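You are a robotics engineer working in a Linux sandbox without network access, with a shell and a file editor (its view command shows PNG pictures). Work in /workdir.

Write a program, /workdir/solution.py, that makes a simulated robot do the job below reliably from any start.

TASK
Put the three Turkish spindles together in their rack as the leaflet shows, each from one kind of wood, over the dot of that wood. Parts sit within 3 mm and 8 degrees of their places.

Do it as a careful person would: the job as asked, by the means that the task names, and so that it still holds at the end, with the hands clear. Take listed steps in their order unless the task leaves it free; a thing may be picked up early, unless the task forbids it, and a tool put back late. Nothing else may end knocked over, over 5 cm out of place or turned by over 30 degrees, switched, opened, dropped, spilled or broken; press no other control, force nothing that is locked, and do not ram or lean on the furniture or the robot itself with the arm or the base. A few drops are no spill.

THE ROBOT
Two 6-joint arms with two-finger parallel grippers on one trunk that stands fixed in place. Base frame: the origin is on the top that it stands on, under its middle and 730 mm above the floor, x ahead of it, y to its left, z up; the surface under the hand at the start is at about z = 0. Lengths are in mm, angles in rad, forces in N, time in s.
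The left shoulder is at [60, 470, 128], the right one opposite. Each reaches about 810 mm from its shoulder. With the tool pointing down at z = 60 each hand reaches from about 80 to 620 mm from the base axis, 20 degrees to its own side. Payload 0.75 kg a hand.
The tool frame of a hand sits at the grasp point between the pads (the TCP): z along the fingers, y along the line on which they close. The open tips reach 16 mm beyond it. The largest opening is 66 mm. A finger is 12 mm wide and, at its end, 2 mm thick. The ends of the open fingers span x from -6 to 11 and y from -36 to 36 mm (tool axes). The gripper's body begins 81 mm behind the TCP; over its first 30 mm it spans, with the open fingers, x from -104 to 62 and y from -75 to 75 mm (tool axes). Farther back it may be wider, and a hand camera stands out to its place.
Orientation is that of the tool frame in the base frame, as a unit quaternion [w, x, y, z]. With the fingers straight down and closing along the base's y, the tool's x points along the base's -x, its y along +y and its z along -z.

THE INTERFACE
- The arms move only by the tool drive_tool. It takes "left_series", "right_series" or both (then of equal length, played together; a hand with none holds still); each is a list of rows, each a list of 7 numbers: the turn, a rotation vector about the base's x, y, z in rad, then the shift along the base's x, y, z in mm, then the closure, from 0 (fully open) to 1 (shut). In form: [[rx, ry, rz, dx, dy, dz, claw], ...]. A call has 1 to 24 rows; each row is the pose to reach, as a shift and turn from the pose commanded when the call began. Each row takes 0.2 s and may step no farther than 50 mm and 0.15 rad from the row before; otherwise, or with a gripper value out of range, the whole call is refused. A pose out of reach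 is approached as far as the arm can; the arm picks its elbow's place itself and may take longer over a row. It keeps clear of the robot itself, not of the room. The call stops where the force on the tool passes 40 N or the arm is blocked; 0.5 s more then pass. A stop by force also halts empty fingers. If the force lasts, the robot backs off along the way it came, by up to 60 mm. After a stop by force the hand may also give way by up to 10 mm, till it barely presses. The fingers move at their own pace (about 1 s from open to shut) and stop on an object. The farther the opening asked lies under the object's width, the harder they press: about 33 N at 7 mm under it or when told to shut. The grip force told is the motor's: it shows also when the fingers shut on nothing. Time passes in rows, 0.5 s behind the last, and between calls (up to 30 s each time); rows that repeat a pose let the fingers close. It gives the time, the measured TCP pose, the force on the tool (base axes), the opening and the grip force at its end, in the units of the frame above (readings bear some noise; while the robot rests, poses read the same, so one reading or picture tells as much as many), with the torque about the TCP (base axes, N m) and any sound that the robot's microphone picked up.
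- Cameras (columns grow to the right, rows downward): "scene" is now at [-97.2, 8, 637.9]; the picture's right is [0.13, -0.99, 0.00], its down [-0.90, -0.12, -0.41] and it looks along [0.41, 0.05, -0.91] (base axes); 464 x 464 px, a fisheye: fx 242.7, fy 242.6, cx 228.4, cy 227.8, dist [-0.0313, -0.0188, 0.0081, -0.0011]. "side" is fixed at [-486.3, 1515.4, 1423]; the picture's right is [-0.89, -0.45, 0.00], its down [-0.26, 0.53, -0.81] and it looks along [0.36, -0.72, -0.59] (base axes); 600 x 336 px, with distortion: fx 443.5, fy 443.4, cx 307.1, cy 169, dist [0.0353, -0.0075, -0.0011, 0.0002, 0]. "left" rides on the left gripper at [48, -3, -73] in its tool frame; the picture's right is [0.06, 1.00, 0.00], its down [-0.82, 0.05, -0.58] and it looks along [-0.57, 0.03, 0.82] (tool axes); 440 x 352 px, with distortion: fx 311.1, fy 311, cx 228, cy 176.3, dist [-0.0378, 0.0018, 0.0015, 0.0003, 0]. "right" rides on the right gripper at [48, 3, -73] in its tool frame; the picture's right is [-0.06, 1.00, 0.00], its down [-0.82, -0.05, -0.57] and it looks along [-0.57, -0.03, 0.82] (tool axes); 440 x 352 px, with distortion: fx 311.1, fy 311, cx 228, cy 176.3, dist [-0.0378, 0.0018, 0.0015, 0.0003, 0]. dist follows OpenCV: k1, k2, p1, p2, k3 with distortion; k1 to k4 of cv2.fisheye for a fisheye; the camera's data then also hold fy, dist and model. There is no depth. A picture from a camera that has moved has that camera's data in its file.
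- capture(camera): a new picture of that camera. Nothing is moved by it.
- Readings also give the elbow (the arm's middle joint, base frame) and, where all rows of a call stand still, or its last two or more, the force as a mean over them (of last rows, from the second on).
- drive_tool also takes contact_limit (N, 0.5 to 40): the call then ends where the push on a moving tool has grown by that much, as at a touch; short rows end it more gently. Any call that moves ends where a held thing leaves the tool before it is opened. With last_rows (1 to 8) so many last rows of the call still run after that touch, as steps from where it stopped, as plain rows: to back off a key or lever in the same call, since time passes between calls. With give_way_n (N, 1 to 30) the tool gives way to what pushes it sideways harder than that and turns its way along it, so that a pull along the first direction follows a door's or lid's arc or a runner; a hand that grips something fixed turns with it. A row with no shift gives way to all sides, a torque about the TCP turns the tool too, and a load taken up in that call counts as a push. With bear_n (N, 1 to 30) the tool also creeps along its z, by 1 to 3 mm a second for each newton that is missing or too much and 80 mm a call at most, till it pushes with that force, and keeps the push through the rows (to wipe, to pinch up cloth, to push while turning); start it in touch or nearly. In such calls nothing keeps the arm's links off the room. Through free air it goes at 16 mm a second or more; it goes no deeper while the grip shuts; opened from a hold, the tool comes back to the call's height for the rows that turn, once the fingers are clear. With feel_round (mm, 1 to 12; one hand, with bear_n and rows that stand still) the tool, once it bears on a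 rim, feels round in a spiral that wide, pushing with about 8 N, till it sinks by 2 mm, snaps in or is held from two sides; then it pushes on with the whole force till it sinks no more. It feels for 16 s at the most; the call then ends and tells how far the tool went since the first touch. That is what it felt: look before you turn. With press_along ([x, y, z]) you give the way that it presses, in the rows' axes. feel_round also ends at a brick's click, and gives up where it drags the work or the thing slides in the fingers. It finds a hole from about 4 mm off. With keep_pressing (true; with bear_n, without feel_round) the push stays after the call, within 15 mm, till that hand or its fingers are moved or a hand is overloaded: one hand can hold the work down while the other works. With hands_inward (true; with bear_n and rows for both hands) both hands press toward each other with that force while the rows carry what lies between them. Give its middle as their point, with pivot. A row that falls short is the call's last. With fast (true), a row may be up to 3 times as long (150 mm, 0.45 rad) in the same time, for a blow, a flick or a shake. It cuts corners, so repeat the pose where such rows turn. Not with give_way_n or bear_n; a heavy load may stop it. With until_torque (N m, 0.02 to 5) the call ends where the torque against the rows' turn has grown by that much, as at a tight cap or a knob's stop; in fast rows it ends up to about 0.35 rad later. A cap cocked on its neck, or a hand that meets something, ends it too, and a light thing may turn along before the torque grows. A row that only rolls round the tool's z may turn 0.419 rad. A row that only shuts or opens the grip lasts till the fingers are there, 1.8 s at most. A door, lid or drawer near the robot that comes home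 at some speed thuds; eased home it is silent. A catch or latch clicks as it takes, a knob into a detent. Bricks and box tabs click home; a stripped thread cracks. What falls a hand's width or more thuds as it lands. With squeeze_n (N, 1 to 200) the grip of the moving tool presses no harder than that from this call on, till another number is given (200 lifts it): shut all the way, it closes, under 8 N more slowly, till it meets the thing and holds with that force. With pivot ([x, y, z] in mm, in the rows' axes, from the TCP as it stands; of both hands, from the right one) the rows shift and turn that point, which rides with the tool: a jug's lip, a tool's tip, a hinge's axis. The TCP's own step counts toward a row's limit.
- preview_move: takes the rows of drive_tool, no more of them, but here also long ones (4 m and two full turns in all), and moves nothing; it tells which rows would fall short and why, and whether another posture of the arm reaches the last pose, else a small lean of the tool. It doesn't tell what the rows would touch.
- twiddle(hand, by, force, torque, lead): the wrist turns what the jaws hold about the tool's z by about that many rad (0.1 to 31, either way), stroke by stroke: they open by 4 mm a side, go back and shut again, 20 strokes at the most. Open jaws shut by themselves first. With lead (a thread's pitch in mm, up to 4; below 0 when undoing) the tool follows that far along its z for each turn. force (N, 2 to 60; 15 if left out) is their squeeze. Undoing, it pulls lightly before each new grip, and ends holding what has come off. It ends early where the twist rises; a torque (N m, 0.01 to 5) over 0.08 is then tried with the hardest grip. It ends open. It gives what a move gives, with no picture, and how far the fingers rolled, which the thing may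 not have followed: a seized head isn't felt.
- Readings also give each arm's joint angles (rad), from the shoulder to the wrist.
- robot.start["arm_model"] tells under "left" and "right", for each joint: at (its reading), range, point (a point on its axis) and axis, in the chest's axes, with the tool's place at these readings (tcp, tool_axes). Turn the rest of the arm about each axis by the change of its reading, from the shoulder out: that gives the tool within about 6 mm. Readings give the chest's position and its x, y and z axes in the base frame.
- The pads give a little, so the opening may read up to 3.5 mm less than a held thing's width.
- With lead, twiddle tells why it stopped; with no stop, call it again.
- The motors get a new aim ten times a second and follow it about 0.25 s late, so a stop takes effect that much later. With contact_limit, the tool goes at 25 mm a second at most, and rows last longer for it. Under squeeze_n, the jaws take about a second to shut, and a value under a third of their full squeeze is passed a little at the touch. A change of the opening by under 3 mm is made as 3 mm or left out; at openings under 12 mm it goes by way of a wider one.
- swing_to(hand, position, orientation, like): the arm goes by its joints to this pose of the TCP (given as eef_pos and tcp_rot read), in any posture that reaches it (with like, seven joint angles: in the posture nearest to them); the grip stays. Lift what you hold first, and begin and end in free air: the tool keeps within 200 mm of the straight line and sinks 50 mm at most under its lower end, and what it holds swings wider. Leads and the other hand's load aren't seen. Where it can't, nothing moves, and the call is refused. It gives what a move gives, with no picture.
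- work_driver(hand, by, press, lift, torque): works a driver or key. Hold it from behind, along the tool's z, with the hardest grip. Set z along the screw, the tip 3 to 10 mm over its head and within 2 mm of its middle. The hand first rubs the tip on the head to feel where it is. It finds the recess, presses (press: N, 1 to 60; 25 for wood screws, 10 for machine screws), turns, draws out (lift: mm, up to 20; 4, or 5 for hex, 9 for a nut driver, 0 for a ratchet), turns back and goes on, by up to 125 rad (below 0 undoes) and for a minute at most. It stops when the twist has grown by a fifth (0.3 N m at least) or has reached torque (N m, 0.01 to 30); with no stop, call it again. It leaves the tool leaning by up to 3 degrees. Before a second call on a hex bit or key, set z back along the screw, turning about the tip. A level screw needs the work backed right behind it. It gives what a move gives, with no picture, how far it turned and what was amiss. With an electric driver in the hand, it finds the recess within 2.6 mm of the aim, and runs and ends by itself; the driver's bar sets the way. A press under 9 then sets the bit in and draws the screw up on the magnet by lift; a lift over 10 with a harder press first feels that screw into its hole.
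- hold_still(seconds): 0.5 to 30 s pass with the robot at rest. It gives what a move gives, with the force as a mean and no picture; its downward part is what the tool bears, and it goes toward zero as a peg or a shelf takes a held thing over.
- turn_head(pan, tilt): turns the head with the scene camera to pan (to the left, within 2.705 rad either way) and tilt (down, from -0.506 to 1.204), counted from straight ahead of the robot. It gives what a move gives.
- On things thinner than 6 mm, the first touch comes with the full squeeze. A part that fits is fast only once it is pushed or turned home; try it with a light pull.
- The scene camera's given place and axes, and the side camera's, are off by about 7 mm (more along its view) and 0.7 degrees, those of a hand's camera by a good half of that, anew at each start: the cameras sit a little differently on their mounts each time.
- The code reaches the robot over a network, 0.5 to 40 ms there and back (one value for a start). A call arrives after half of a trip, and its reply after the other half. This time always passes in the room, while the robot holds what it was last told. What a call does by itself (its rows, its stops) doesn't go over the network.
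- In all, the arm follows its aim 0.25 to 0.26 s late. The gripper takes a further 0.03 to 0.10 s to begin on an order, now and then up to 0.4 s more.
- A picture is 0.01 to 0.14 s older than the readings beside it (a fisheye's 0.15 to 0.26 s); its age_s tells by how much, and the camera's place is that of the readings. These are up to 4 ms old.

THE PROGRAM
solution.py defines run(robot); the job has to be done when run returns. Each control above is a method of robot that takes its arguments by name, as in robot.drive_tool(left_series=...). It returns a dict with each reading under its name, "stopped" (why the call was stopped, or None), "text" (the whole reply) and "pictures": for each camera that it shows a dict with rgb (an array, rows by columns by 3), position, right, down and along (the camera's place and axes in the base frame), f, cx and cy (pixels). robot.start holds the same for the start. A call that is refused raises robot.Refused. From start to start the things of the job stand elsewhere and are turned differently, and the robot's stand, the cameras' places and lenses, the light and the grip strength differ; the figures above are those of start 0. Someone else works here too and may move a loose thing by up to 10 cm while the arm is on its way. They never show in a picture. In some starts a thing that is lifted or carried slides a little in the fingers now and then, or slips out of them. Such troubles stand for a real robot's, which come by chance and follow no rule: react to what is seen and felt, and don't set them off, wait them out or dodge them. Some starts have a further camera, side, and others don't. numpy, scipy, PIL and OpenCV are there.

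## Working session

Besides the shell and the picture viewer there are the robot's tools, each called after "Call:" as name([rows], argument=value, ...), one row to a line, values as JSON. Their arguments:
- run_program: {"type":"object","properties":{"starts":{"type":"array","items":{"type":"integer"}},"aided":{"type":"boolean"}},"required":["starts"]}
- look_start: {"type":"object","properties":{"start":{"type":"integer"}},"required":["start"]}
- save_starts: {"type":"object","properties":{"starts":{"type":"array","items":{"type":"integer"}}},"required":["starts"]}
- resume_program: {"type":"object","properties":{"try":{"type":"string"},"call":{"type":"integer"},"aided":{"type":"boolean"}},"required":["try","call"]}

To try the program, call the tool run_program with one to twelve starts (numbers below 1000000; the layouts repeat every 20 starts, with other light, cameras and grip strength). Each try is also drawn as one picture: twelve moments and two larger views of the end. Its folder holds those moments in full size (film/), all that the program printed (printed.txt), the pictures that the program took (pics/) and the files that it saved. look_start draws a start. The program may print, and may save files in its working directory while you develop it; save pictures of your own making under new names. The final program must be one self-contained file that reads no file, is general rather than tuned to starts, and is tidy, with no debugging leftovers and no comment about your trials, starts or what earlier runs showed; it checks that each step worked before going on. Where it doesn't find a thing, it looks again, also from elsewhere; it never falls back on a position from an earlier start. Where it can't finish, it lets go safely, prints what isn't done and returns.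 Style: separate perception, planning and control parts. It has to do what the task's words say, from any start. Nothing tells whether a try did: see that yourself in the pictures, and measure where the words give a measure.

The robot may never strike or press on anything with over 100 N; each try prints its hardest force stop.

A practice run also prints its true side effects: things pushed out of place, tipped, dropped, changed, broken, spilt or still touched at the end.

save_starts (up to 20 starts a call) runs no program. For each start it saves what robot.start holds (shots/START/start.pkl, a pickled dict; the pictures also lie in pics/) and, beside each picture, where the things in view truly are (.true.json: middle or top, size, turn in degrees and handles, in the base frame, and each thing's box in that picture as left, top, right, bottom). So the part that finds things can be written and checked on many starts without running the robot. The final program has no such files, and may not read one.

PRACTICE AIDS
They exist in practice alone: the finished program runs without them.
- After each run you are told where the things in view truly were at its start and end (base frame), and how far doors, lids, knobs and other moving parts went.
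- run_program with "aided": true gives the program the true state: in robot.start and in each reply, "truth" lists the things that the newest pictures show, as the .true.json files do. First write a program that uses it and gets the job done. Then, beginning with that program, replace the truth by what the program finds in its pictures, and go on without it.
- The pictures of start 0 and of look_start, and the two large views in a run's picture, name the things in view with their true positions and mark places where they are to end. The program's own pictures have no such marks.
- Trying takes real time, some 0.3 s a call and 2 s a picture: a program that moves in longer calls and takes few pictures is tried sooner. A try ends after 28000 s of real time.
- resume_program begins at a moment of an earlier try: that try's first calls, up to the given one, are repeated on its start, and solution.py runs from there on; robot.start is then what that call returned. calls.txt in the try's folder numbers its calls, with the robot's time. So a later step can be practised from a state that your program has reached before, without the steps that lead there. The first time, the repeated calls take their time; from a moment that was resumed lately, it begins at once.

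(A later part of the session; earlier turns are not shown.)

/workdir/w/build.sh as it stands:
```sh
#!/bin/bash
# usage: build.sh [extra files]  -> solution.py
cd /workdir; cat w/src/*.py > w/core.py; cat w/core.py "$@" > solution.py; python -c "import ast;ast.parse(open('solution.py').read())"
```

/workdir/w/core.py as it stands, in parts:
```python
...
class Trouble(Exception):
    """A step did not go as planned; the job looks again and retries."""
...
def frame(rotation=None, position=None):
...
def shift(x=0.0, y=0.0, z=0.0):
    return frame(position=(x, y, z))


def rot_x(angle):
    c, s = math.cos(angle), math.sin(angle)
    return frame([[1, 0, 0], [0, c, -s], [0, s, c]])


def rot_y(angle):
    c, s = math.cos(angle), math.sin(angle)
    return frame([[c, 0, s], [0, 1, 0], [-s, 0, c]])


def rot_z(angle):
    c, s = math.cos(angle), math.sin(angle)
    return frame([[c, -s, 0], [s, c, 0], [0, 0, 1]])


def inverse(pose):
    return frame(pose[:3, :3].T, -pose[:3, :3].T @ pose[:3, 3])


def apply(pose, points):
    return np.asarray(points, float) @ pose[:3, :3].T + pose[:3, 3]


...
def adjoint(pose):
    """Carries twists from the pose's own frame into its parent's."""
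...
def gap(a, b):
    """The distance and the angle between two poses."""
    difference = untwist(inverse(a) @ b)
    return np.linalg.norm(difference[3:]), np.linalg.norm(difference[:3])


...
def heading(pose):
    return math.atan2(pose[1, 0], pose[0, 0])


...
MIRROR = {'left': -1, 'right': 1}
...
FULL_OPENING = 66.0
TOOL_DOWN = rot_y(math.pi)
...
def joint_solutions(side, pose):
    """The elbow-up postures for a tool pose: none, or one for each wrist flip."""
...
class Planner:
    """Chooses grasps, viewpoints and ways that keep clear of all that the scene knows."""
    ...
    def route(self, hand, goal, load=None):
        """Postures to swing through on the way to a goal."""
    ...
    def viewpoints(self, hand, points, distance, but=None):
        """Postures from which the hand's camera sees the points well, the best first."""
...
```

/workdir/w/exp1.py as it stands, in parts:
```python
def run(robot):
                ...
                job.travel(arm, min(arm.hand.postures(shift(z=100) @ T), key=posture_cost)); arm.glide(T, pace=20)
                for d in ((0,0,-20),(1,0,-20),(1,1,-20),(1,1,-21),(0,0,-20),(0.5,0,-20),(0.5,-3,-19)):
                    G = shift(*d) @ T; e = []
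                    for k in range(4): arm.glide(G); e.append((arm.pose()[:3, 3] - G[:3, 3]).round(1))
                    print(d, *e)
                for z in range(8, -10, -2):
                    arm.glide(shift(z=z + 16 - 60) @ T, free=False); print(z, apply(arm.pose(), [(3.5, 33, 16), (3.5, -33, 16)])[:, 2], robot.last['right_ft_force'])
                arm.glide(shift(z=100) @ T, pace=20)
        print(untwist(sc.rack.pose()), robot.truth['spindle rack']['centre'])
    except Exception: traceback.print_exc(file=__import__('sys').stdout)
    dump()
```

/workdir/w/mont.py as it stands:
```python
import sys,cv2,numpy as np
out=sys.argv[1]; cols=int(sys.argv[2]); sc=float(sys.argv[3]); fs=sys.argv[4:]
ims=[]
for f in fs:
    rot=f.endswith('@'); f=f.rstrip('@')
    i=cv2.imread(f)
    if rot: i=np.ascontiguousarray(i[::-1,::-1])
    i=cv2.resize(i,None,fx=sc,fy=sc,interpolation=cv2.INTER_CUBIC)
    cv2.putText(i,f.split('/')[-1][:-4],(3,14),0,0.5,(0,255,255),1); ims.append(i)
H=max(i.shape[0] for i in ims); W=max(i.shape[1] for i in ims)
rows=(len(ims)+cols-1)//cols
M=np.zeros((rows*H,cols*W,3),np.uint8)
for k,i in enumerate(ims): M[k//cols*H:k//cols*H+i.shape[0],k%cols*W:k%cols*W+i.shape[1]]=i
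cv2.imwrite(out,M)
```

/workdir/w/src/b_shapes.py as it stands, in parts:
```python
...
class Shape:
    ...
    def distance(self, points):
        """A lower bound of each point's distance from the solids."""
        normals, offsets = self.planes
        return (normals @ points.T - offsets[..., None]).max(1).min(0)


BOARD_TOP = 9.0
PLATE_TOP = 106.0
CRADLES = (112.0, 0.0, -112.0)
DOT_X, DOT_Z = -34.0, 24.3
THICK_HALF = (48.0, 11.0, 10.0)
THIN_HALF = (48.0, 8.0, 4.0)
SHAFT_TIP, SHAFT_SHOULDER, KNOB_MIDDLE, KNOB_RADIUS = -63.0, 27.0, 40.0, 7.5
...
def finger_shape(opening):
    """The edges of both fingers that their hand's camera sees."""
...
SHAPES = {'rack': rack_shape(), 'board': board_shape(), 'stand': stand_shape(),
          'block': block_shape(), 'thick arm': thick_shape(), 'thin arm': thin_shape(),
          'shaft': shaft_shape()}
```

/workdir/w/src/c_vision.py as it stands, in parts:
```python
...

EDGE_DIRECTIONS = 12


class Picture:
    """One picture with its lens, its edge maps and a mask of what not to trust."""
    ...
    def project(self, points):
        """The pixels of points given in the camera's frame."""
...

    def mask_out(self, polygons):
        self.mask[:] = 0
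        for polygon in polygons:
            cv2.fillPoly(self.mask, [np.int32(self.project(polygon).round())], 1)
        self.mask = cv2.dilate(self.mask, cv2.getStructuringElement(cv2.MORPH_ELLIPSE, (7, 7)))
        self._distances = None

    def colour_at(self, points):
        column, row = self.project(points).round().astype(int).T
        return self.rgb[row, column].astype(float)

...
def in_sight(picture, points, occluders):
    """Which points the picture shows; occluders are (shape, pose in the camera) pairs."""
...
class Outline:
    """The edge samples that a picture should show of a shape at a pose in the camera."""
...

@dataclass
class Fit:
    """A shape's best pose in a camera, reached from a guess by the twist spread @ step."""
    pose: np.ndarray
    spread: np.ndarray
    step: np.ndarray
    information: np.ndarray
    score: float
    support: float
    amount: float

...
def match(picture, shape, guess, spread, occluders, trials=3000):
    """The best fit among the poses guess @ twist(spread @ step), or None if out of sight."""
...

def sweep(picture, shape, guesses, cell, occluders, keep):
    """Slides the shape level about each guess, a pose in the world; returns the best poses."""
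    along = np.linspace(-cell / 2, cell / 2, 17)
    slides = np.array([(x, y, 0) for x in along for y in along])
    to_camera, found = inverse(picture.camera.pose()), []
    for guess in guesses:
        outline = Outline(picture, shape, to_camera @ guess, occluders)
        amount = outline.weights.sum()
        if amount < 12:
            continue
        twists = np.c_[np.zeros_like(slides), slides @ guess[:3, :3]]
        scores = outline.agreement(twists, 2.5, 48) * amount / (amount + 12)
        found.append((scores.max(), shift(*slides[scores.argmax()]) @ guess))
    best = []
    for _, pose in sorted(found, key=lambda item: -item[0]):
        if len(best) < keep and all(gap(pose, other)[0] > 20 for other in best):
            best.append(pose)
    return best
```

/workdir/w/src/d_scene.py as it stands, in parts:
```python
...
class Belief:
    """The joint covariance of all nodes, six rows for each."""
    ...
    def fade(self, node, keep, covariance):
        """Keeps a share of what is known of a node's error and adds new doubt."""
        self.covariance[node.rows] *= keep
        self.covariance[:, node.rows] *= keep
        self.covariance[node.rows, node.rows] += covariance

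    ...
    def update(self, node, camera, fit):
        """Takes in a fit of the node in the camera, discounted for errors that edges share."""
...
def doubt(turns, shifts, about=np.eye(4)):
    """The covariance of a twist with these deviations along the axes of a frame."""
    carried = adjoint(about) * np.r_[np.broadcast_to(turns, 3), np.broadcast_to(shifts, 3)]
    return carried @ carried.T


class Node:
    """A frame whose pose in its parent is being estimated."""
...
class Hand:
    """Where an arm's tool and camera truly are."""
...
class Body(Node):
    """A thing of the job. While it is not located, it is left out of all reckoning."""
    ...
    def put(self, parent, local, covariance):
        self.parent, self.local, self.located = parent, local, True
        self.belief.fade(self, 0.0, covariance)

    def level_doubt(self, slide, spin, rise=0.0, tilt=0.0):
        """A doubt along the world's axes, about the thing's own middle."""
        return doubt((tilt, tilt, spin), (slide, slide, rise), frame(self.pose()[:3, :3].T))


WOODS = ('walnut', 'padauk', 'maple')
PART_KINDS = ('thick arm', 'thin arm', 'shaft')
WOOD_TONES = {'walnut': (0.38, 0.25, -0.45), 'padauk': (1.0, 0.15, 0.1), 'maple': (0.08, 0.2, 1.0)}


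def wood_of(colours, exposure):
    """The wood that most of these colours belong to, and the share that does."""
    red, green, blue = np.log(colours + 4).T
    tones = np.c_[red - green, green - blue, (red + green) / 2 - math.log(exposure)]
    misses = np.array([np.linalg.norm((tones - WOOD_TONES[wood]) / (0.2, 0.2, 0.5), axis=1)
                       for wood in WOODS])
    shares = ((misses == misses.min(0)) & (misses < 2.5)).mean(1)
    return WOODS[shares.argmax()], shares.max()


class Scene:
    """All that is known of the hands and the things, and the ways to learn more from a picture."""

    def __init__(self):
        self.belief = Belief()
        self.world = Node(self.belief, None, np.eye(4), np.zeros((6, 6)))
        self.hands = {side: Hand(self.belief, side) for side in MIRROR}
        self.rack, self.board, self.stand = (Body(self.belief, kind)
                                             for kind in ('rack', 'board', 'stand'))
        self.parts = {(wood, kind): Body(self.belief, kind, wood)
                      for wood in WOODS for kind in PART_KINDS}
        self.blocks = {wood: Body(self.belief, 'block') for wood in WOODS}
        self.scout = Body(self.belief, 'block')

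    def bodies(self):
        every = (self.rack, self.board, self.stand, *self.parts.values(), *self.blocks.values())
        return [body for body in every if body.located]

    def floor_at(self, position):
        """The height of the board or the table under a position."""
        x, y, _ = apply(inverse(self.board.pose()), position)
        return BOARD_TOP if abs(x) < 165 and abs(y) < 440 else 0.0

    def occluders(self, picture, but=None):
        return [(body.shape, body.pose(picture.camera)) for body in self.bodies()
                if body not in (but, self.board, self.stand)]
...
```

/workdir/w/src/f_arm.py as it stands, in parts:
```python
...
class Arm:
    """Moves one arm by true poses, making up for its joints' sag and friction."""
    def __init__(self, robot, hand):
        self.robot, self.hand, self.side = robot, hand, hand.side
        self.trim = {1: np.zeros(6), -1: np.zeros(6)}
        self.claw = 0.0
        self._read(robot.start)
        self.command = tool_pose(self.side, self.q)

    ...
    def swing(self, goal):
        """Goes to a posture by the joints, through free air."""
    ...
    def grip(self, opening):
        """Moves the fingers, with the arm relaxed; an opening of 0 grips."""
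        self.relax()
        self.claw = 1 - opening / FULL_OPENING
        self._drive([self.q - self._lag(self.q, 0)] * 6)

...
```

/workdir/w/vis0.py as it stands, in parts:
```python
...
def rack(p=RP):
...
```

View /workdir/w/a.png

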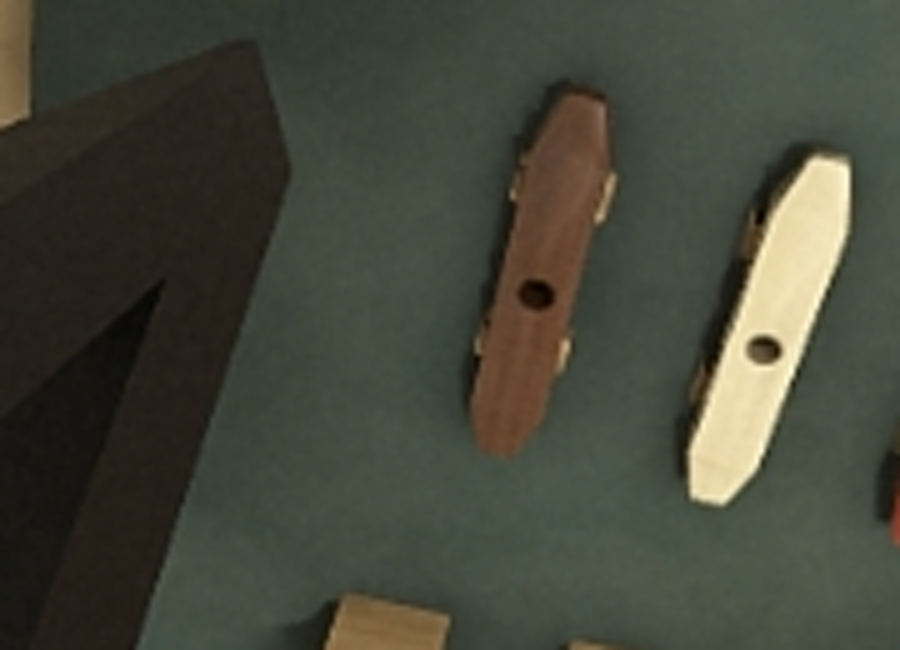

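```bash
cd /workdir; python - <<'E'
p='w/src/d_scene.py'; s=open(p).read()
a=s.index("WOODS = (")
s=s[:a]+'''WOODS = ('walnut', 'padauk', 'maple')
PART_KINDS = ('thick arm', 'thin arm', 'shaft')
WOOD_TONES = {'walnut': (0.45, 0.35, 4.35), 'padauk': (1.05, 0.3, 4.55), 'maple': (0.08, 0.25, 5.25)}
RESTING = {'thick arm': (shift(z=THICK_HALF[2]), shift(z=THICK_HALF[1]) @ rot_x(math.pi / 2)),
           'thin arm': (shift(z=THIN_HALF[2] + 3), shift(z=THIN_HALF[1]) @ rot_x(math.pi / 2)),
           'shaft': tuple(shift(z=5.5) @ rot_y(way * (math.pi / 2 - 0.06)) for way in (1, -1))}


def wood_of(colours):
    """The wood that most of these colours belong to, or None."""
    red, green, blue = np.log(colours + 4).T
    tones = np.c_[red - green, green - blue, (red + green) / 2]
    misses = np.array([np.linalg.norm((tones - WOOD_TONES[wood]) / (0.2, 0.2, 0.4), axis=1)
                       for wood in WOODS])
    votes = ((misses == misses.min(0)) & (misses < 2.5)).sum(1)
    return WOODS[votes.argmax()] if votes.max() > 0.6 * len(colours) else None


class Scene:
    """All that is known of the hands and the things, and the ways to learn more from a picture."""

    def __init__(self):
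        self.belief = Belief()
        self.world = Node(self.belief, None, np.eye(4), np.zeros((6, 6)))
        self.hands = {side: Hand(self.belief, side) for side in MIRROR}
        self.rack, self.board, self.stand = (Body(self.belief, kind)
                                             for kind in ('rack', 'board', 'stand'))
        self.parts = {(wood, kind): Body(self.belief, kind, wood)
                      for wood in WOODS for kind in PART_KINDS}
        self.blocks = [Body(self.belief, 'block') for _ in WOODS]
        self.scout = Body(self.belief, 'block')

    def bodies(self):
        every = (self.rack, self.board, self.stand, *self.parts.values(), *self.blocks)
        return [body for body in every if body.located]

    def floor_at(self, position):
        """The height of the board or the table under a position."""
        x, y, _ = apply(inverse(self.board.pose()), position)
        return BOARD_TOP if abs(x) < 165 and abs(y) < 440 else 0.0

    def occluders(self, picture, but=None):
        return [(body.shape, body.pose(picture.camera)) for body in self.bodies()
                if body not in (but, self.board, self.stand)]

    def shows(self, picture, points, but=None):
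        """Which points of the world the picture shows."""
        return in_sight(picture, apply(inverse(picture.camera.pose()), points),
                        self.occluders(picture, but))

    def wood_seen(self, picture, shape, pose, but=None):
        """The wood along the middle of a shape at a pose in the camera, if enough of it shows."""
        points = apply(pose, shape.core)
        points = points[in_sight(picture, points, self.occluders(picture, but))]
        return wood_of(picture.colour_at(points)) if len(points) >= 3 else 'hidden'

    def fit(self, picture, node, shape, extra=0.0, turned=np.eye(4)):
        """Fits a shape near where the filter expects it, with extra doubt and a trial turn."""
        jacobian = node.jacobian(picture.camera)
        back = adjoint(inverse(turned))
        expected = back @ (jacobian @ self.belief.covariance @ jacobian.T + extra) @ back.T
        spread = np.linalg.cholesky(1.5 * expected + doubt(0.002, 0.15))
        return match(picture, shape, node.pose(picture.camera) @ turned, spread,
                     self.occluders(picture, node))

    def observe(self, picture, body, *doubts, turns=(), least=0.55):
        """Updates a body from a picture, if it shows there; the doubts say how it may have moved."""
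        options = [(0.0, np.eye(4), 0.0)]
        options += [(extra, turned, 4.0) for extra in doubts for turned in (np.eye(4), *turns)]
        results = []
        for extra, turned, cost in options:
            fit = self.fit(picture, body, body.shape, extra, turned)
            if (fit and fit.amount >= 20 and fit.support >= least and (
                    body.wood is None
                    or self.wood_seen(picture, body.shape, fit.pose, body) in (body.wood, 'hidden'))):
                results.append((fit.score * (1 - cost / 200) - cost, fit, extra, turned))
        if not results:
            return None
        _, fit, extra, turned = max(results, key=lambda result: result[0])
        self.belief.fade(body, 1.0, extra)
        if not np.allclose(turned, np.eye(4)):
            body.turn(turned)
        self.belief.update(body, picture.camera, fit)
        return fit

    def calibrate(self, picture, hand):
        """Learns the camera's place in the hand from the fingers that it shows."""
        fit = self.fit(picture, hand.tool, finger_shape(hand.opening))
        if fit is None or fit.support < 0.72:
            return False
        self.belief.update(hand.tool, hand.camera, fit)
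        return True

    def search(self, picture, kind, guesses, keep, rise, tilt):
        """The places near the guesses where the picture shows a shape, the best first."""
        shape, found = SHAPES[kind], []
        for pose in sweep(picture, shape, guesses, self.occluders(picture), keep):
            self.scout.put(self.world, pose, 0.0)
            covariance = self.scout.level_doubt(5, 0.07, rise, tilt)
            fit = self.fit(picture, self.scout, shape, covariance)
            if fit and fit.amount >= 20:
                found.append(Sighting(kind, pose, covariance, fit))
        return sorted(found, key=lambda sighting: -sighting.fit.score)

    def locate(self, picture, body, sighting):
        body.put(self.world, sighting.guess, sighting.covariance)
        self.belief.update(body, picture.camera, sighting.fit)

    def search_furniture(self, picture, body):
        """Looks for the rack, the board or the leaflet stand all over the table."""
        xs = range(420, 661, CELL) if body is self.stand else range(200, 441, CELL)
        height = BOARD_TOP if body is self.rack else 0.0
        guesses = [shift(x, y, height) @ rot_z(math.radians(yaw)) for x in xs
                   for y in range(-240, 241, CELL) for yaw in range(-24, 25, 4)]
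        body.located = False
        for sighting in self.search(picture, body.kind, guesses, 4, 0.3, 0.003):
            if sighting.fit.support > 0.5:
                self.locate(picture, body, sighting)
                return True
        return False

    def table_places(self, step):
        """Points all over the table at which a part may lie."""
        places = np.array([(x, y, self.floor_at((x, y, 0)))
                           for x in range(90, 580, step) for y in range(-540, 541, step)])
        return places[self.rack.shape.distance(apply(inverse(self.rack.pose()), places) + (0, 0, 12)) > -15]

    def search_parts(self, picture):
        """Locates the loose parts that a picture shows, and the blocks that shafts stand in."""
        loose = [part for part in self.parts.values() if part.parent is self.world and part.located]
        places = self.table_places(CELL)
        pixels = picture.project(apply(inverse(picture.camera.pose()), places))
        places = places[(abs(pixels - picture.centre) < picture.centre + 25).all(1)]
        for part in loose:
            part.located = False
        sightings = []
        for kind in PART_KINDS:
            guesses = [shift(*place) @ rot_z(math.radians(yaw)) @ resting for place in places
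                       for resting in RESTING[kind] for yaw in range(0, 180, 10)]
            sightings += self.search(picture, kind, guesses, 5, 3.0, 0.05)
        for part in loose:
            part.located = True
        self._search_blocks(picture, places)
        taken = []
        for sighting in sorted(sightings, key=lambda sighting: -sighting.fit.score):
            fit = sighting.fit
            middle = (picture.camera.pose() @ fit.pose)[:3, 3]
            if fit.support < 0.62 or fit.amount < 30 or any(
                    np.linalg.norm(middle - other) < 25 for other in taken):
                continue
            taken.append(middle)
            known = [part for part in loose if np.linalg.norm(part.pose()[:3, 3] - middle) < 20]
            wood = self.wood_seen(picture, SHAPES[sighting.kind], fit.pose, *known[:1])
            part = self.parts.get((wood, sighting.kind))
            if part is not None and not part.located:
                self.locate(picture, part, sighting)

    def _search_blocks(self, picture, places):
        guesses = [shift(*place) @ rot_z(heading(self.board.pose())) for place in places]
        for sighting in self.search(picture, 'block', guesses, 4, 0.3, 0.003):
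            block = next((block for block in self.blocks if not block.located), None)
            if block is not None and sighting.fit.support > 0.65 and sighting.fit.amount > 30:
                self.locate(picture, block, sighting)
        for block in self.blocks:
            if block.located:
                guess = block.pose() @ shift(z=-SHAFT_TIP)
                self.scout.put(block, shift(z=-SHAFT_TIP), 0.0)
                covariance = doubt((0.025, 0.025, 0), (1, 1, 0.5), shift(z=SHAFT_TIP))
                standing = next((part for part in self.parts.values()
                                 if part.located and gap(part.pose(), guess)[0] < 10), None)
                fit = None if standing else self.fit(picture, self.scout, SHAPES['shaft'], covariance)
                if fit and fit.amount >= 15 and fit.support > 0.55:
                    shaft = self.parts.get((self.wood_seen(picture, SHAPES['shaft'], fit.pose), 'shaft'))
                    if shaft is not None and not shaft.located:
                        shaft.put(block, self.scout.local, covariance)
                        self.belief.update(shaft, picture.camera, fit)

    def dots_seen(self, picture):
        """The wood of each of the rack's dots that a picture shows, by the y of its cradle."""
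        ring = np.array([(DOT_X + 5 * math.cos(a), 5 * math.sin(a), DOT_Z + 0.5) for a in range(6)])
        dots = {}
        for y in CRADLES:
            points = apply(self.rack.pose(), ring + (0, y, 0))
            if self.shows(picture, points).all():
                dots[y] = wood_of(picture.colour_at(apply(inverse(picture.camera.pose()), points)))
        return dots
'''
s=s.replace('''    def level_doubt(self''','''    def turn(self, turned):
        """Takes another frame of the thing for its own."""
        back, covariance = adjoint(inverse(turned)), self.belief.covariance
        covariance[self.rows] = back @ covariance[self.rows]
        covariance[:, self.rows] = covariance[:, self.rows] @ back.T
        self.local = self.local @ turned

    def level_doubt(self''')
s=s.replace('''WOODS = (''','''@dataclass
class Sighting:
    """A fit of one kind of thing, from a guess of its pose in the world."""
    kind: str
    guess: np.ndarray
    covariance: np.ndarray
    fit: Fit


WOODS = (''',1)
open(p,'w').write(s)
p='w/src/c_vision.py'; s=open(p).read()
s=s.replace("def sweep(picture, shape, guesses, cell, occluders, keep):","def sweep(picture, shape, guesses, occluders, keep):").replace("np.linspace(-cell / 2, cell / 2, 17)","np.linspace(-CELL / 2, CELL / 2, 17)").replace("EDGE_DIRECTIONS = 12\n","EDGE_DIRECTIONS = 12\nCELL = 60\n")
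open(p,'w').write(s)
E
cat > w/src/g_job.py <<'E'


# =============================================================================
# The job
# =============================================================================

class Job:
    def __init__(self, robot):
        self.robot = robot
        self.scene = Scene()
        self.planner = Planner(self.scene)
        self.arms = {side: Arm(robot, hand) for side, hand in self.scene.hands.items()}
        self.head = Node(self.scene.belief, None, np.eye(4), doubt(0.012, (6, 6, 10)))
        self.head_aimed = False
        self.dots = []

    # ----- moving about -----

    def travel(self, arm, posture):
        for other in self.arms.values():
            if other is not arm:
                self.park(other)
        for q in self.planner.route(arm.hand, posture, arm.load):
            arm.swing(q)

    def park(self, arm):
        pose = shift(260, -440 * MIRROR[arm.side], 300) @ TOOL_DOWN
        posture = joint_solutions(arm.side, pose)[0]
        if abs(arm.q - posture).max() > 0.1:
            for q in self.planner.route(arm.hand, posture, arm.load):
                arm.swing(q)

    def view(self, points, distance, but=None, arms=None, avoid=()):
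        """Takes a free hand to where its camera sees the points, unlike the postures to avoid."""
        options = []
        for arm in arms or self.arms.values():
            for cost, q in self.planner.viewpoints(arm.hand, points, distance, but):
                novelty = min([np.linalg.norm((q - other) * (1, 1, 1, 1, 1, 0.5))
                               for side, other in avoid if side == arm.side], default=1.5)
                options.append((cost - min(novelty, 1.5) + 0.15 * abs(q - arm.q).max(), arm, q))
        if not options:
            return None
        _, arm, posture = min(options, key=lambda option: option[0])
        self.travel(arm, posture)
        if arm.hand.opening < FULL_OPENING - 3:
            arm.grip(FULL_OPENING)
        return arm

    # ----- looking -----

    def overview(self):
        """A picture from the head, with both arms out of the way."""
        for arm in self.arms.values():
            self.park(arm)
        if not self.head_aimed:
            self.robot.turn_head(pan=0.0, tilt=0.95)
        data = self.robot.capture(camera='scene')['pictures']['scene']
        if not self.head_aimed:
            axes = Rotation.from_matrix(np.c_[data['right'], data['down'], data['along']])
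            self.head.local, self.head_aimed = frame(axes.as_matrix(), data['position']), True
        return Picture(data, self.head)

    def get_ready(self):
        picture = self.overview()
        for body in (self.scene.rack, self.scene.board, self.scene.stand):
            if not self.scene.search_furniture(picture, body):
                raise Trouble(f'the {body} is not to be seen')
        for arm in self.arms.values():
            self.get_to_know_hand(arm)

    def get_to_know_hand(self, arm):
        """Learns the camera's place from the fingers, then the arm's errors from the rack."""
        scene = self.scene
        for opening in (46, 26, FULL_OPENING):
            arm.grip(opening)
            scene.calibrate(arm.picture(masked=False), arm.hand)
        seen = []
        for y in (120, 0, 120, 40):
            points = apply(scene.rack.pose(), [(0, -y * MIRROR[arm.side], PLATE_TOP + 1)])
            if self.view(points, 200, arms=[arm], avoid=seen):
                seen.append((arm.side, arm.q))
                picture = arm.picture()
                if scene.observe(picture, scene.rack):
                    self.dots.append(scene.dots_seen(picture))

    def find(self, part):
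        """Searches the table for a part, from where it last was outward, and then once more."""
        scene, seen = self.scene, []
        near = scene.rack.pose()[:3, 3] if part.parent is None else part.pose()[:3, 3]
        for _ in range(2):
            unseen = scene.table_places(30) + (0, 0, 14)
            while len(unseen):
                aim = unseen[np.linalg.norm(unseen - near, axis=1).argmin()]
                patch = unseen[np.linalg.norm(unseen - aim, axis=1) < 130]
                arm = self.view(patch, 310, avoid=seen)
                covered = np.linalg.norm(unseen - aim, axis=1) < 50
                if arm:
                    seen.append((arm.side, arm.q))
                    picture = arm.picture()
                    scene.observe(picture, scene.rack)
                    scene.search_parts(picture)
                    if part.located:
                        return
                    covered |= scene.shows(picture, unseen) & picture.roomy(unseen)
                unseen = unseen[~covered]
        raise Trouble(f'the {part} is not to be found')
E
python - <<'E'
p='/workdir/w/src/c_vision.py'; s=open(p).read()
s=s.replace('''    def mask_out(self''','''    def roomy(self, points):
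        """Which points of the world have 20 mm of unmasked picture all round them."""
        points = apply(inverse(self.camera.pose()), points)
        return np.all([self.shows(points + offset)
                       for offset in ((20, 0, 0), (-20, 0, 0), (0, 20, 0), (0, -20, 0))], 0)

    def mask_out(self''')
open(p,'w').write(s)
p='/workdir/w/src/f_arm.py'; s=open(p).read()
s=s.replace("        self.claw = 0.0\n","        self.claw = 0.0\n        self.load = None\n")
open(p,'w').write(s)
E
cat > w/dev.py <<'E'


# ---------------- development harness ----------------
import pickle, time, traceback, sys
np.set_printoptions(precision=2, suppress=True, linewidth=200)
LOG = []; SHOT = [0]; REC = [None]; JOB = [None]
def ncall(): return sum(1 for l in LOG if l[0] not in ('start', 'state'))
def say(*a): print(f'[{ncall()}]', *a)
class Recorder:
    def __init__(self, robot):
        self._r = robot; self.start = robot.start; self.Refused = robot.Refused; self.truth = {}; self.last = robot.start; REC[0] = self
        LOG.append(('start', {}, robot.start)); self._truth(robot.start)
    def _truth(self, r):
        for t in r.get('truth') or []: self.truth[t['name']] = t
    def __getattr__(self, name):
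        def call(**kw):
            try: r = getattr(self._r, name)(**kw)
            except self.Refused as e:
                LOG.append((name, kw, None)); say('REFUSED', name, e); raise
            LOG.append((name, kw, r)); self._truth(r)
            if name != 'capture': self.last = r
            if r.get('stopped'): say('STOPPED', r['stopped'])
            return r
        return call
def overlay(picture, items, label, fname=None):
    im = cv2.resize(picture.rgb[..., ::-1], None, fx=1.5, fy=1.5, interpolation=cv2.INTER_CUBIC)
    for shape, pose, occ in items:
        for u in Outline(picture, shape, pose, occ).pixels: cv2.circle(im, tuple(np.int32(((u + .5) * 1.5 - .5) * 16)), 11, (0, 255, 0), -1, cv2.LINE_AA, 4)
    cv2.putText(im, label, (4, im.shape[0] - 8), 0, 0.55, (0, 255, 255), 1, cv2.LINE_AA)
    cv2.imwrite(fname or f'o{ncall():04d}.jpg', im)
def show(picture, label=''):
    sc = JOB[0].scene
    overlay(picture, [(b.shape, b.pose(picture.camera), sc.occluders(picture, b)) for b in sc.bodies() if b is not sc.stand], label)
def error(body):
    t = REC[0].truth.get('spindle rack' if body.kind == 'rack' else str(body))
    if not t: return ''
    p = apply(body.pose(), (0, 0, 58.5 if body.kind == 'rack' else 0))
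    return 'err %s' % (p - t['centre']).round(1)
def dump(): pickle.dump(LOG, open('log.pkl', 'wb'))
def wrap(cls, name, after):
    f = getattr(cls, name)
    def g(self, *a, **k):
        r = f(self, *a, **k); after(self, r, *a, **k); return r
    setattr(cls, name, g)
VERBOSE = True
def _obs(self, fit, picture, body, *d, **k):
    if VERBOSE:
        if fit: say('  obs', body, 'sup %.2f n %.0f step %.1f' % (fit.support, fit.amount, np.linalg.norm(fit.step)), error(body))
        else:
            n = Outline(picture, body.shape, body.pose(picture.camera), self.occluders(picture, body)).weights.sum()
            if n > 10: say('  obs', body, 'FAILED n %.0f' % n)
    show(picture)
wrap(Scene, 'observe', _obs)
def _loc(self, r, picture, body, s):
    say('located', body, body.pose()[:3, 3].round(0), 'up', body.pose()[2, :3].round(2), 'sup %.2f n %.0f' % (s.fit.support, s.fit.amount), error(body))
wrap(Scene, 'locate', _loc)
wrap(Scene, 'search_parts', lambda self, r, picture: show(picture))
E
cat > w/exp3.py <<'E'
VERBOSE = False
def run(robot):
    robot = Recorder(robot); job = JOB[0] = Job(robot); sc = job.scene
    try:
        t = time.time(); job.get_ready(); say(job.dots, time.time() - t)
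        for part in sc.parts.values():
            if not part.located: job.find(part)
        say('done', time.time() - t)
        for part in sc.parts.values():
            if part.kind == 'shaft': say(part, error(part))
    except Exception: traceback.print_exc(file=sys.stdout)
    dump()
E
w/build.sh w/dev.py w/exp3.py
```

```text
(no output)
```

Call:
run_program(starts=[5], aided=true)

```text
start 5: the program ran to its end; ended at 623 s after 180 calls; force stops 0; side effects: none; picture: runs/010_start5/film.png
truly, at the start (base frame, mm): walnut thick arm middle [438.0, 268.0, 19.0], turned 90.0 degrees; walnut thin arm middle [275.0, -360.0, 19.0], turned -90.0 degrees; walnut shaft middle [406.0, -314.0, 72.0], turned -90.0 degrees; padauk thick arm middle [445.0, 25.0, 19.0], turned 2.0 degrees; padauk thin arm middle [275.0, -260.0, 19.0], turned -90.0 degrees; padauk shaft middle [404.0, -374.0, 72.0], turned -90.0 degrees; maple thick arm middle [259.0, 297.0, 19.0], turned 48.0 degrees; maple thin arm middle [275.0, -310.0, 19.0], turned -90.0 degrees; maple shaft middle [406.0, -254.0, 72.0], turned -90.0 degrees; spindle rack middle [315.0, -30.0, 68.0], turned -90.0 degrees; spindle rack kit board middle [335.0, -30.0, 27.0], turned -90.0 degrees; spindle rack leaflet middle [621.0, -30.0, 213.0], turned -90.0 degrees
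truly, at the end (base frame, mm): walnut thick arm middle [438.0, 268.0, 19.0], turned 90.0 degrees; walnut thin arm middle [275.0, -360.0, 19.0], turned -90.0 degrees; walnut shaft middle [406.0, -314.0, 72.0], turned -90.0 degrees; padauk thick arm middle [445.0, 25.0, 19.0], turned 2.0 degrees; padauk thin arm middle [275.0, -260.0, 19.0], turned -90.0 degrees; padauk shaft middle [404.0, -374.0, 72.0], turned -90.0 degrees; maple thick arm middle [259.0, 297.0, 19.0], turned 48.0 degrees; maple thin arm middle [275.0, -310.0, 19.0], turned -90.0 degrees; maple shaft middle [406.0, -254.0, 72.0], turned -90.0 degrees
[4] located rack [308. -26.   9.] up [ 0. -0.  1.] sup 0.65 n 273 err [-6.8  4.2 -0.5]
[4] located board [327. -26.  -0.] up [-0. -0.  1.] sup 0.85 n 134 
[4] located stand [524. -24.  -0.] up [-0. -0.  1.] sup 0.64 n 160 
[39] [{112.0: 'walnut', 0.0: 'padauk', -112.0: 'maple'}, {0.0: 'padauk', -112.0: 'maple'}, {112.0: 'maple'}, {0.0: 'padauk'}, {-112.0: 'maple'}, {0.0: 'walnut', -112.0: 'maple'}, {-112.0: 'maple'}, {112.0: 'walnut', 0.0: 'padauk', -112.0: 'maple'}] 40.85921311378479
[41] located padauk thick arm [442.  27.  18.] up [-0. -0.  1.] sup 0.76 n 71 err [-2.7  2.4 -0.6]
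[41] located walnut thick arm [434. 271.  18.] up [-0.01  0.01  1.  ] sup 0.79 n 48 err [-3.5  3.  -0.5]
[41] located maple shaft [605. 155.  10.] up [-1.   -0.    0.06] sup 0.62 n 31 err [198.6 409.2 -62.5]
[43] located maple thin arm [608. 207.  10.] up [0.06 0.01 1.  ] sup 0.63 n 38 err [333.3 516.7  -8.8]
[51] located block [ 401. -254.    9.] up [ 0. -0.  1.] sup 0.83 n 58 
[51] located padauk thin arm [ 272. -258.   16.] up [0.01 0.01 1.  ] sup 0.78 n 61 err [-2.6  2.  -2.9]
[57] located walnut thin arm [ 269. -258.   16.] up [-0.01  0.01  1.  ] sup 0.81 n 78 err [ -6.1 101.8  -2.9]
[62] located maple thick arm [ 230. -289.   20.] up [ 0.01 -0.05  1.  ] sup 0.63 n 35 err [ -28.6 -585.6    0.8]
[68] located block [ 401. -254.    9.] up [0. 0. 1.] sup 0.82 n 33 
[74] located block [ 400. -315.    9.] up [ 0. -0.  1.] sup 0.80 n 38 
[180] STOPPED stopped (right hand): the arm was blocked (hand on something outside); the commanded pose is now the measured one
Traceback (most recent call last):
  File "solution.py", line 1610, in run
    if not part.located: job.find(part)
                         ~~~~~~~~^^^^^^
  File "solution.py", line 1535, in find
    arm = self.view(patch, 310, avoid=seen)
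  File "solution.py", line 1484, in view
    self.travel(arm, posture)
    ~~~~~~~~~~~^^^^^^^^^^^^^^
  File "solution.py", line 1464, in travel
    arm.swing(q)
    ~~~~~~~~~^^^
  File "solution.py", line 1386, in swing
    raise Trouble(f'the {self.side} arm did not arrive: {reply["stopped"]}')
<run_path>.Trouble: the right arm did not arrive: stopped (right hand): the arm was blocked (hand on something outside); the commanded pose is now the measured one
```

```bash
cd /workdir/runs/010_start5; ls | head -80 | tr '\n' ' '; python ../../w/mont.py ../../w/a.png 3 0.75 o0041.jpg o0043.jpg o0051.jpg o0057.jpg o0062.jpg o0068.jpg o0074.jpg $(ls o0*.jpg | tail -1) $(ls film/* | tail -1)
```

```text
calls.txt film film.png log.pkl o0015.jpg o0017.jpg o0019.jpg o0021.jpg o0033.jpg o0035.jpg o0037.jpg o0039.jpg o0041.jpg o0043.jpg o0046.jpg o0048.jpg o0051.jpg o0054.jpg o0057.jpg o0059.jpg o0062.jpg o0065.jpg o0068.jpg o0071.jpg o0074.jpg o0076.jpg o0079.jpg o0081.jpg o0084.jpg o0087.jpg o0090.jpg o0093.jpg o0096.jpg o0099.jpg o0101.jpg o0104.jpg o0107.jpg o0110.jpg o0113.jpg o0116.jpg o0118.jpg o0120.jpg o0123.jpg o0125.jpg o0128.jpg o0130.jpg o0133.jpg o0135.jpg o0138.jpg o0141.jpg o0143.jpg o0145.jpg o0147.jpg o0150.jpg o0153.jpg o0155.jpg o0158.jpg o0161.jpg o0164.jpg o0167.jpg o0169.jpg o0171.jpg o0174.jpg o0177.jpg o0179.jpg pics printed.txt solution.py 
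```

View /workdir/w/a.png

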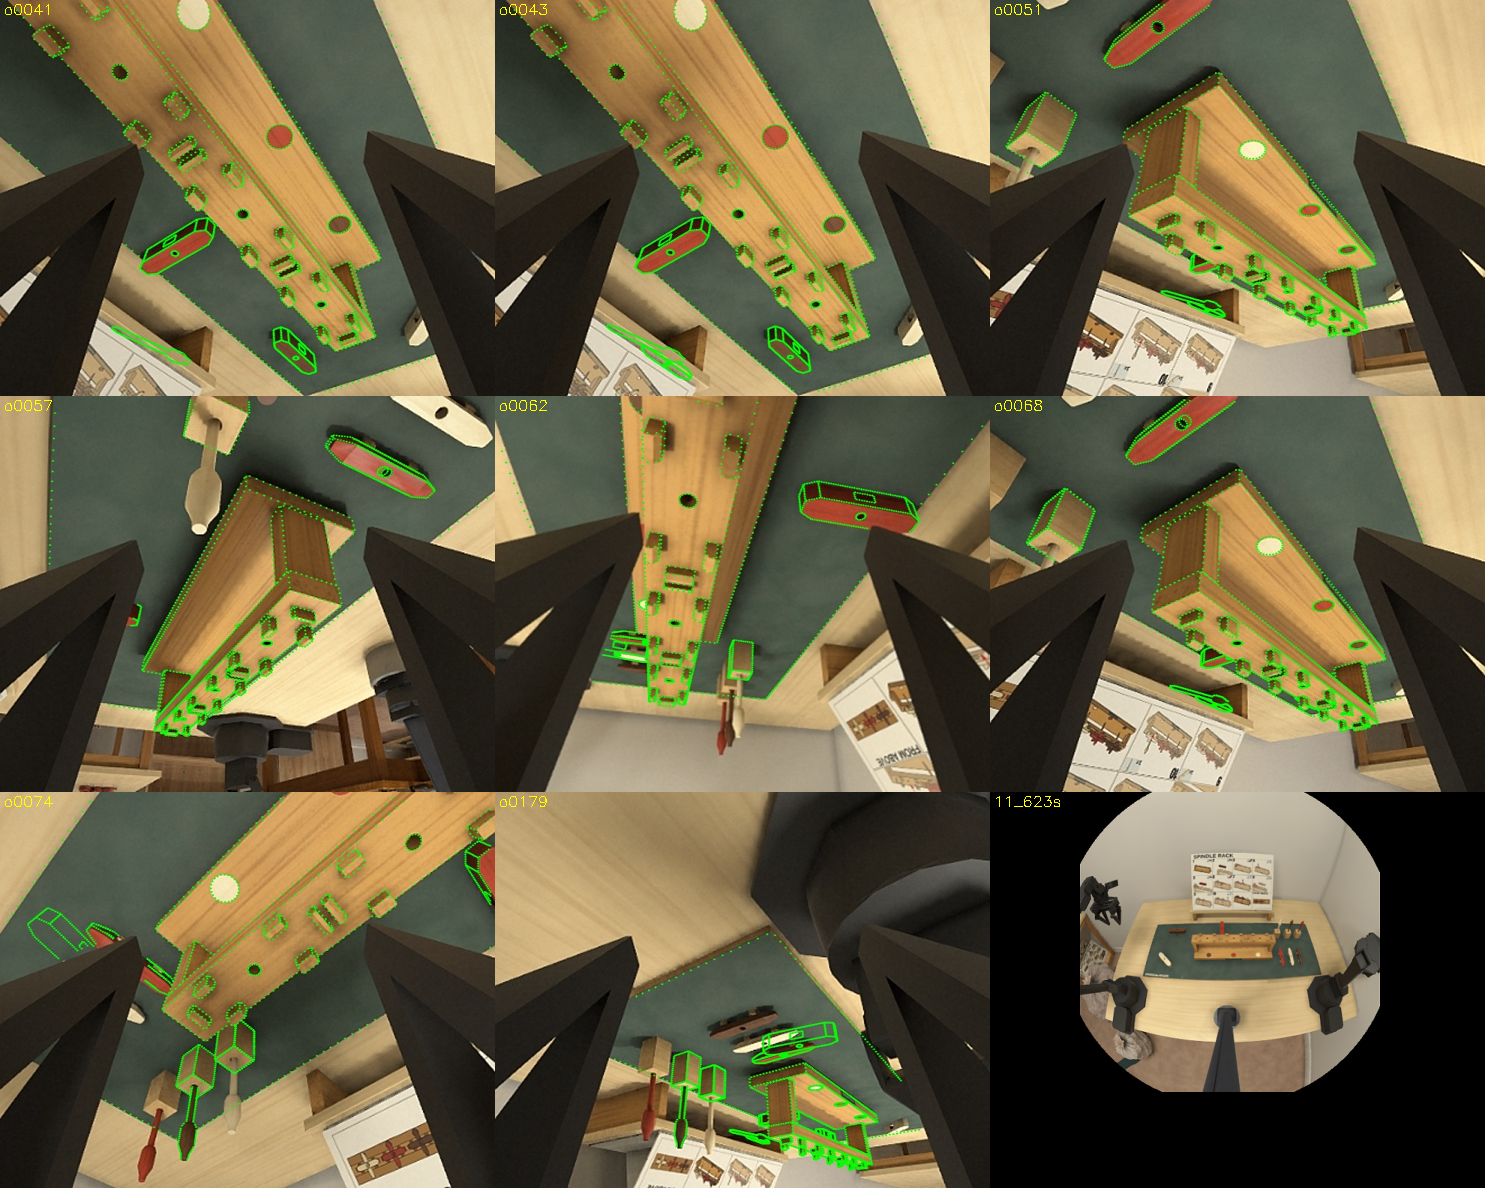

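```bash
cd /workdir; python - <<'E'
import pickle,numpy as np
L=pickle.load(open('runs/010_start5/log.pkl','rb'))
for n,kw,r in L[-5:]:
    if n!='capture': print(n,np.round(kw['position']),np.round(kw['like'],2),r['right_eef_pos'],r['right_tcp_rot'],r['right_elbow'],r['right_joint angles'],r['right_ft_force'])
E
ls shots/*/pics/*side.png | wc -l; python w/mont.py w/a.png 5 0.62 $(for i in 0 1 2 3 4 6 7 8 9 10 11 12 13 14 15 16 17 18 19 5; do ls shots/$i/pics/*scene.png; done)
```

```text
swing_to [ 331. -416.  219.] [ 0.13 -0.26  0.    1.89  0.1   1.54  1.19] [330.0, -416.6, 219.3] [-0.039, 0.508, 0.86, 0.029] [40.1, -473.1, 432.9] [0.127, -0.262, 0.0, 1.883, 0.094, 1.546, 1.19] [0.0, -1.0, 6.9]
swing_to [ 126. -603.  181.] [-1.5  -0.53  0.    2.28  0.29  1.7  -2.54] [125.4, -604.7, 177.8] [0.195, -0.48, 0.852, 0.08] [52.9, -375.9, 419.0] [-1.497, -0.51, 0.0, 2.278, 0.283, 1.689, -2.536] [3.5, -11.7, 1.4]
swing_to [ 488. -566.  222.] [-0.26  0.28  0.    1.23  0.08  1.64 -1.29] [130.9, -615.7, 186.2] [0.157, -0.482, 0.856, 0.097] [46.1, -386.9, 421.8] [-1.403, -0.473, 0.0, 2.211, 0.23, 1.696, -2.433] [-0.3, 3.7, -0.4]
20
```

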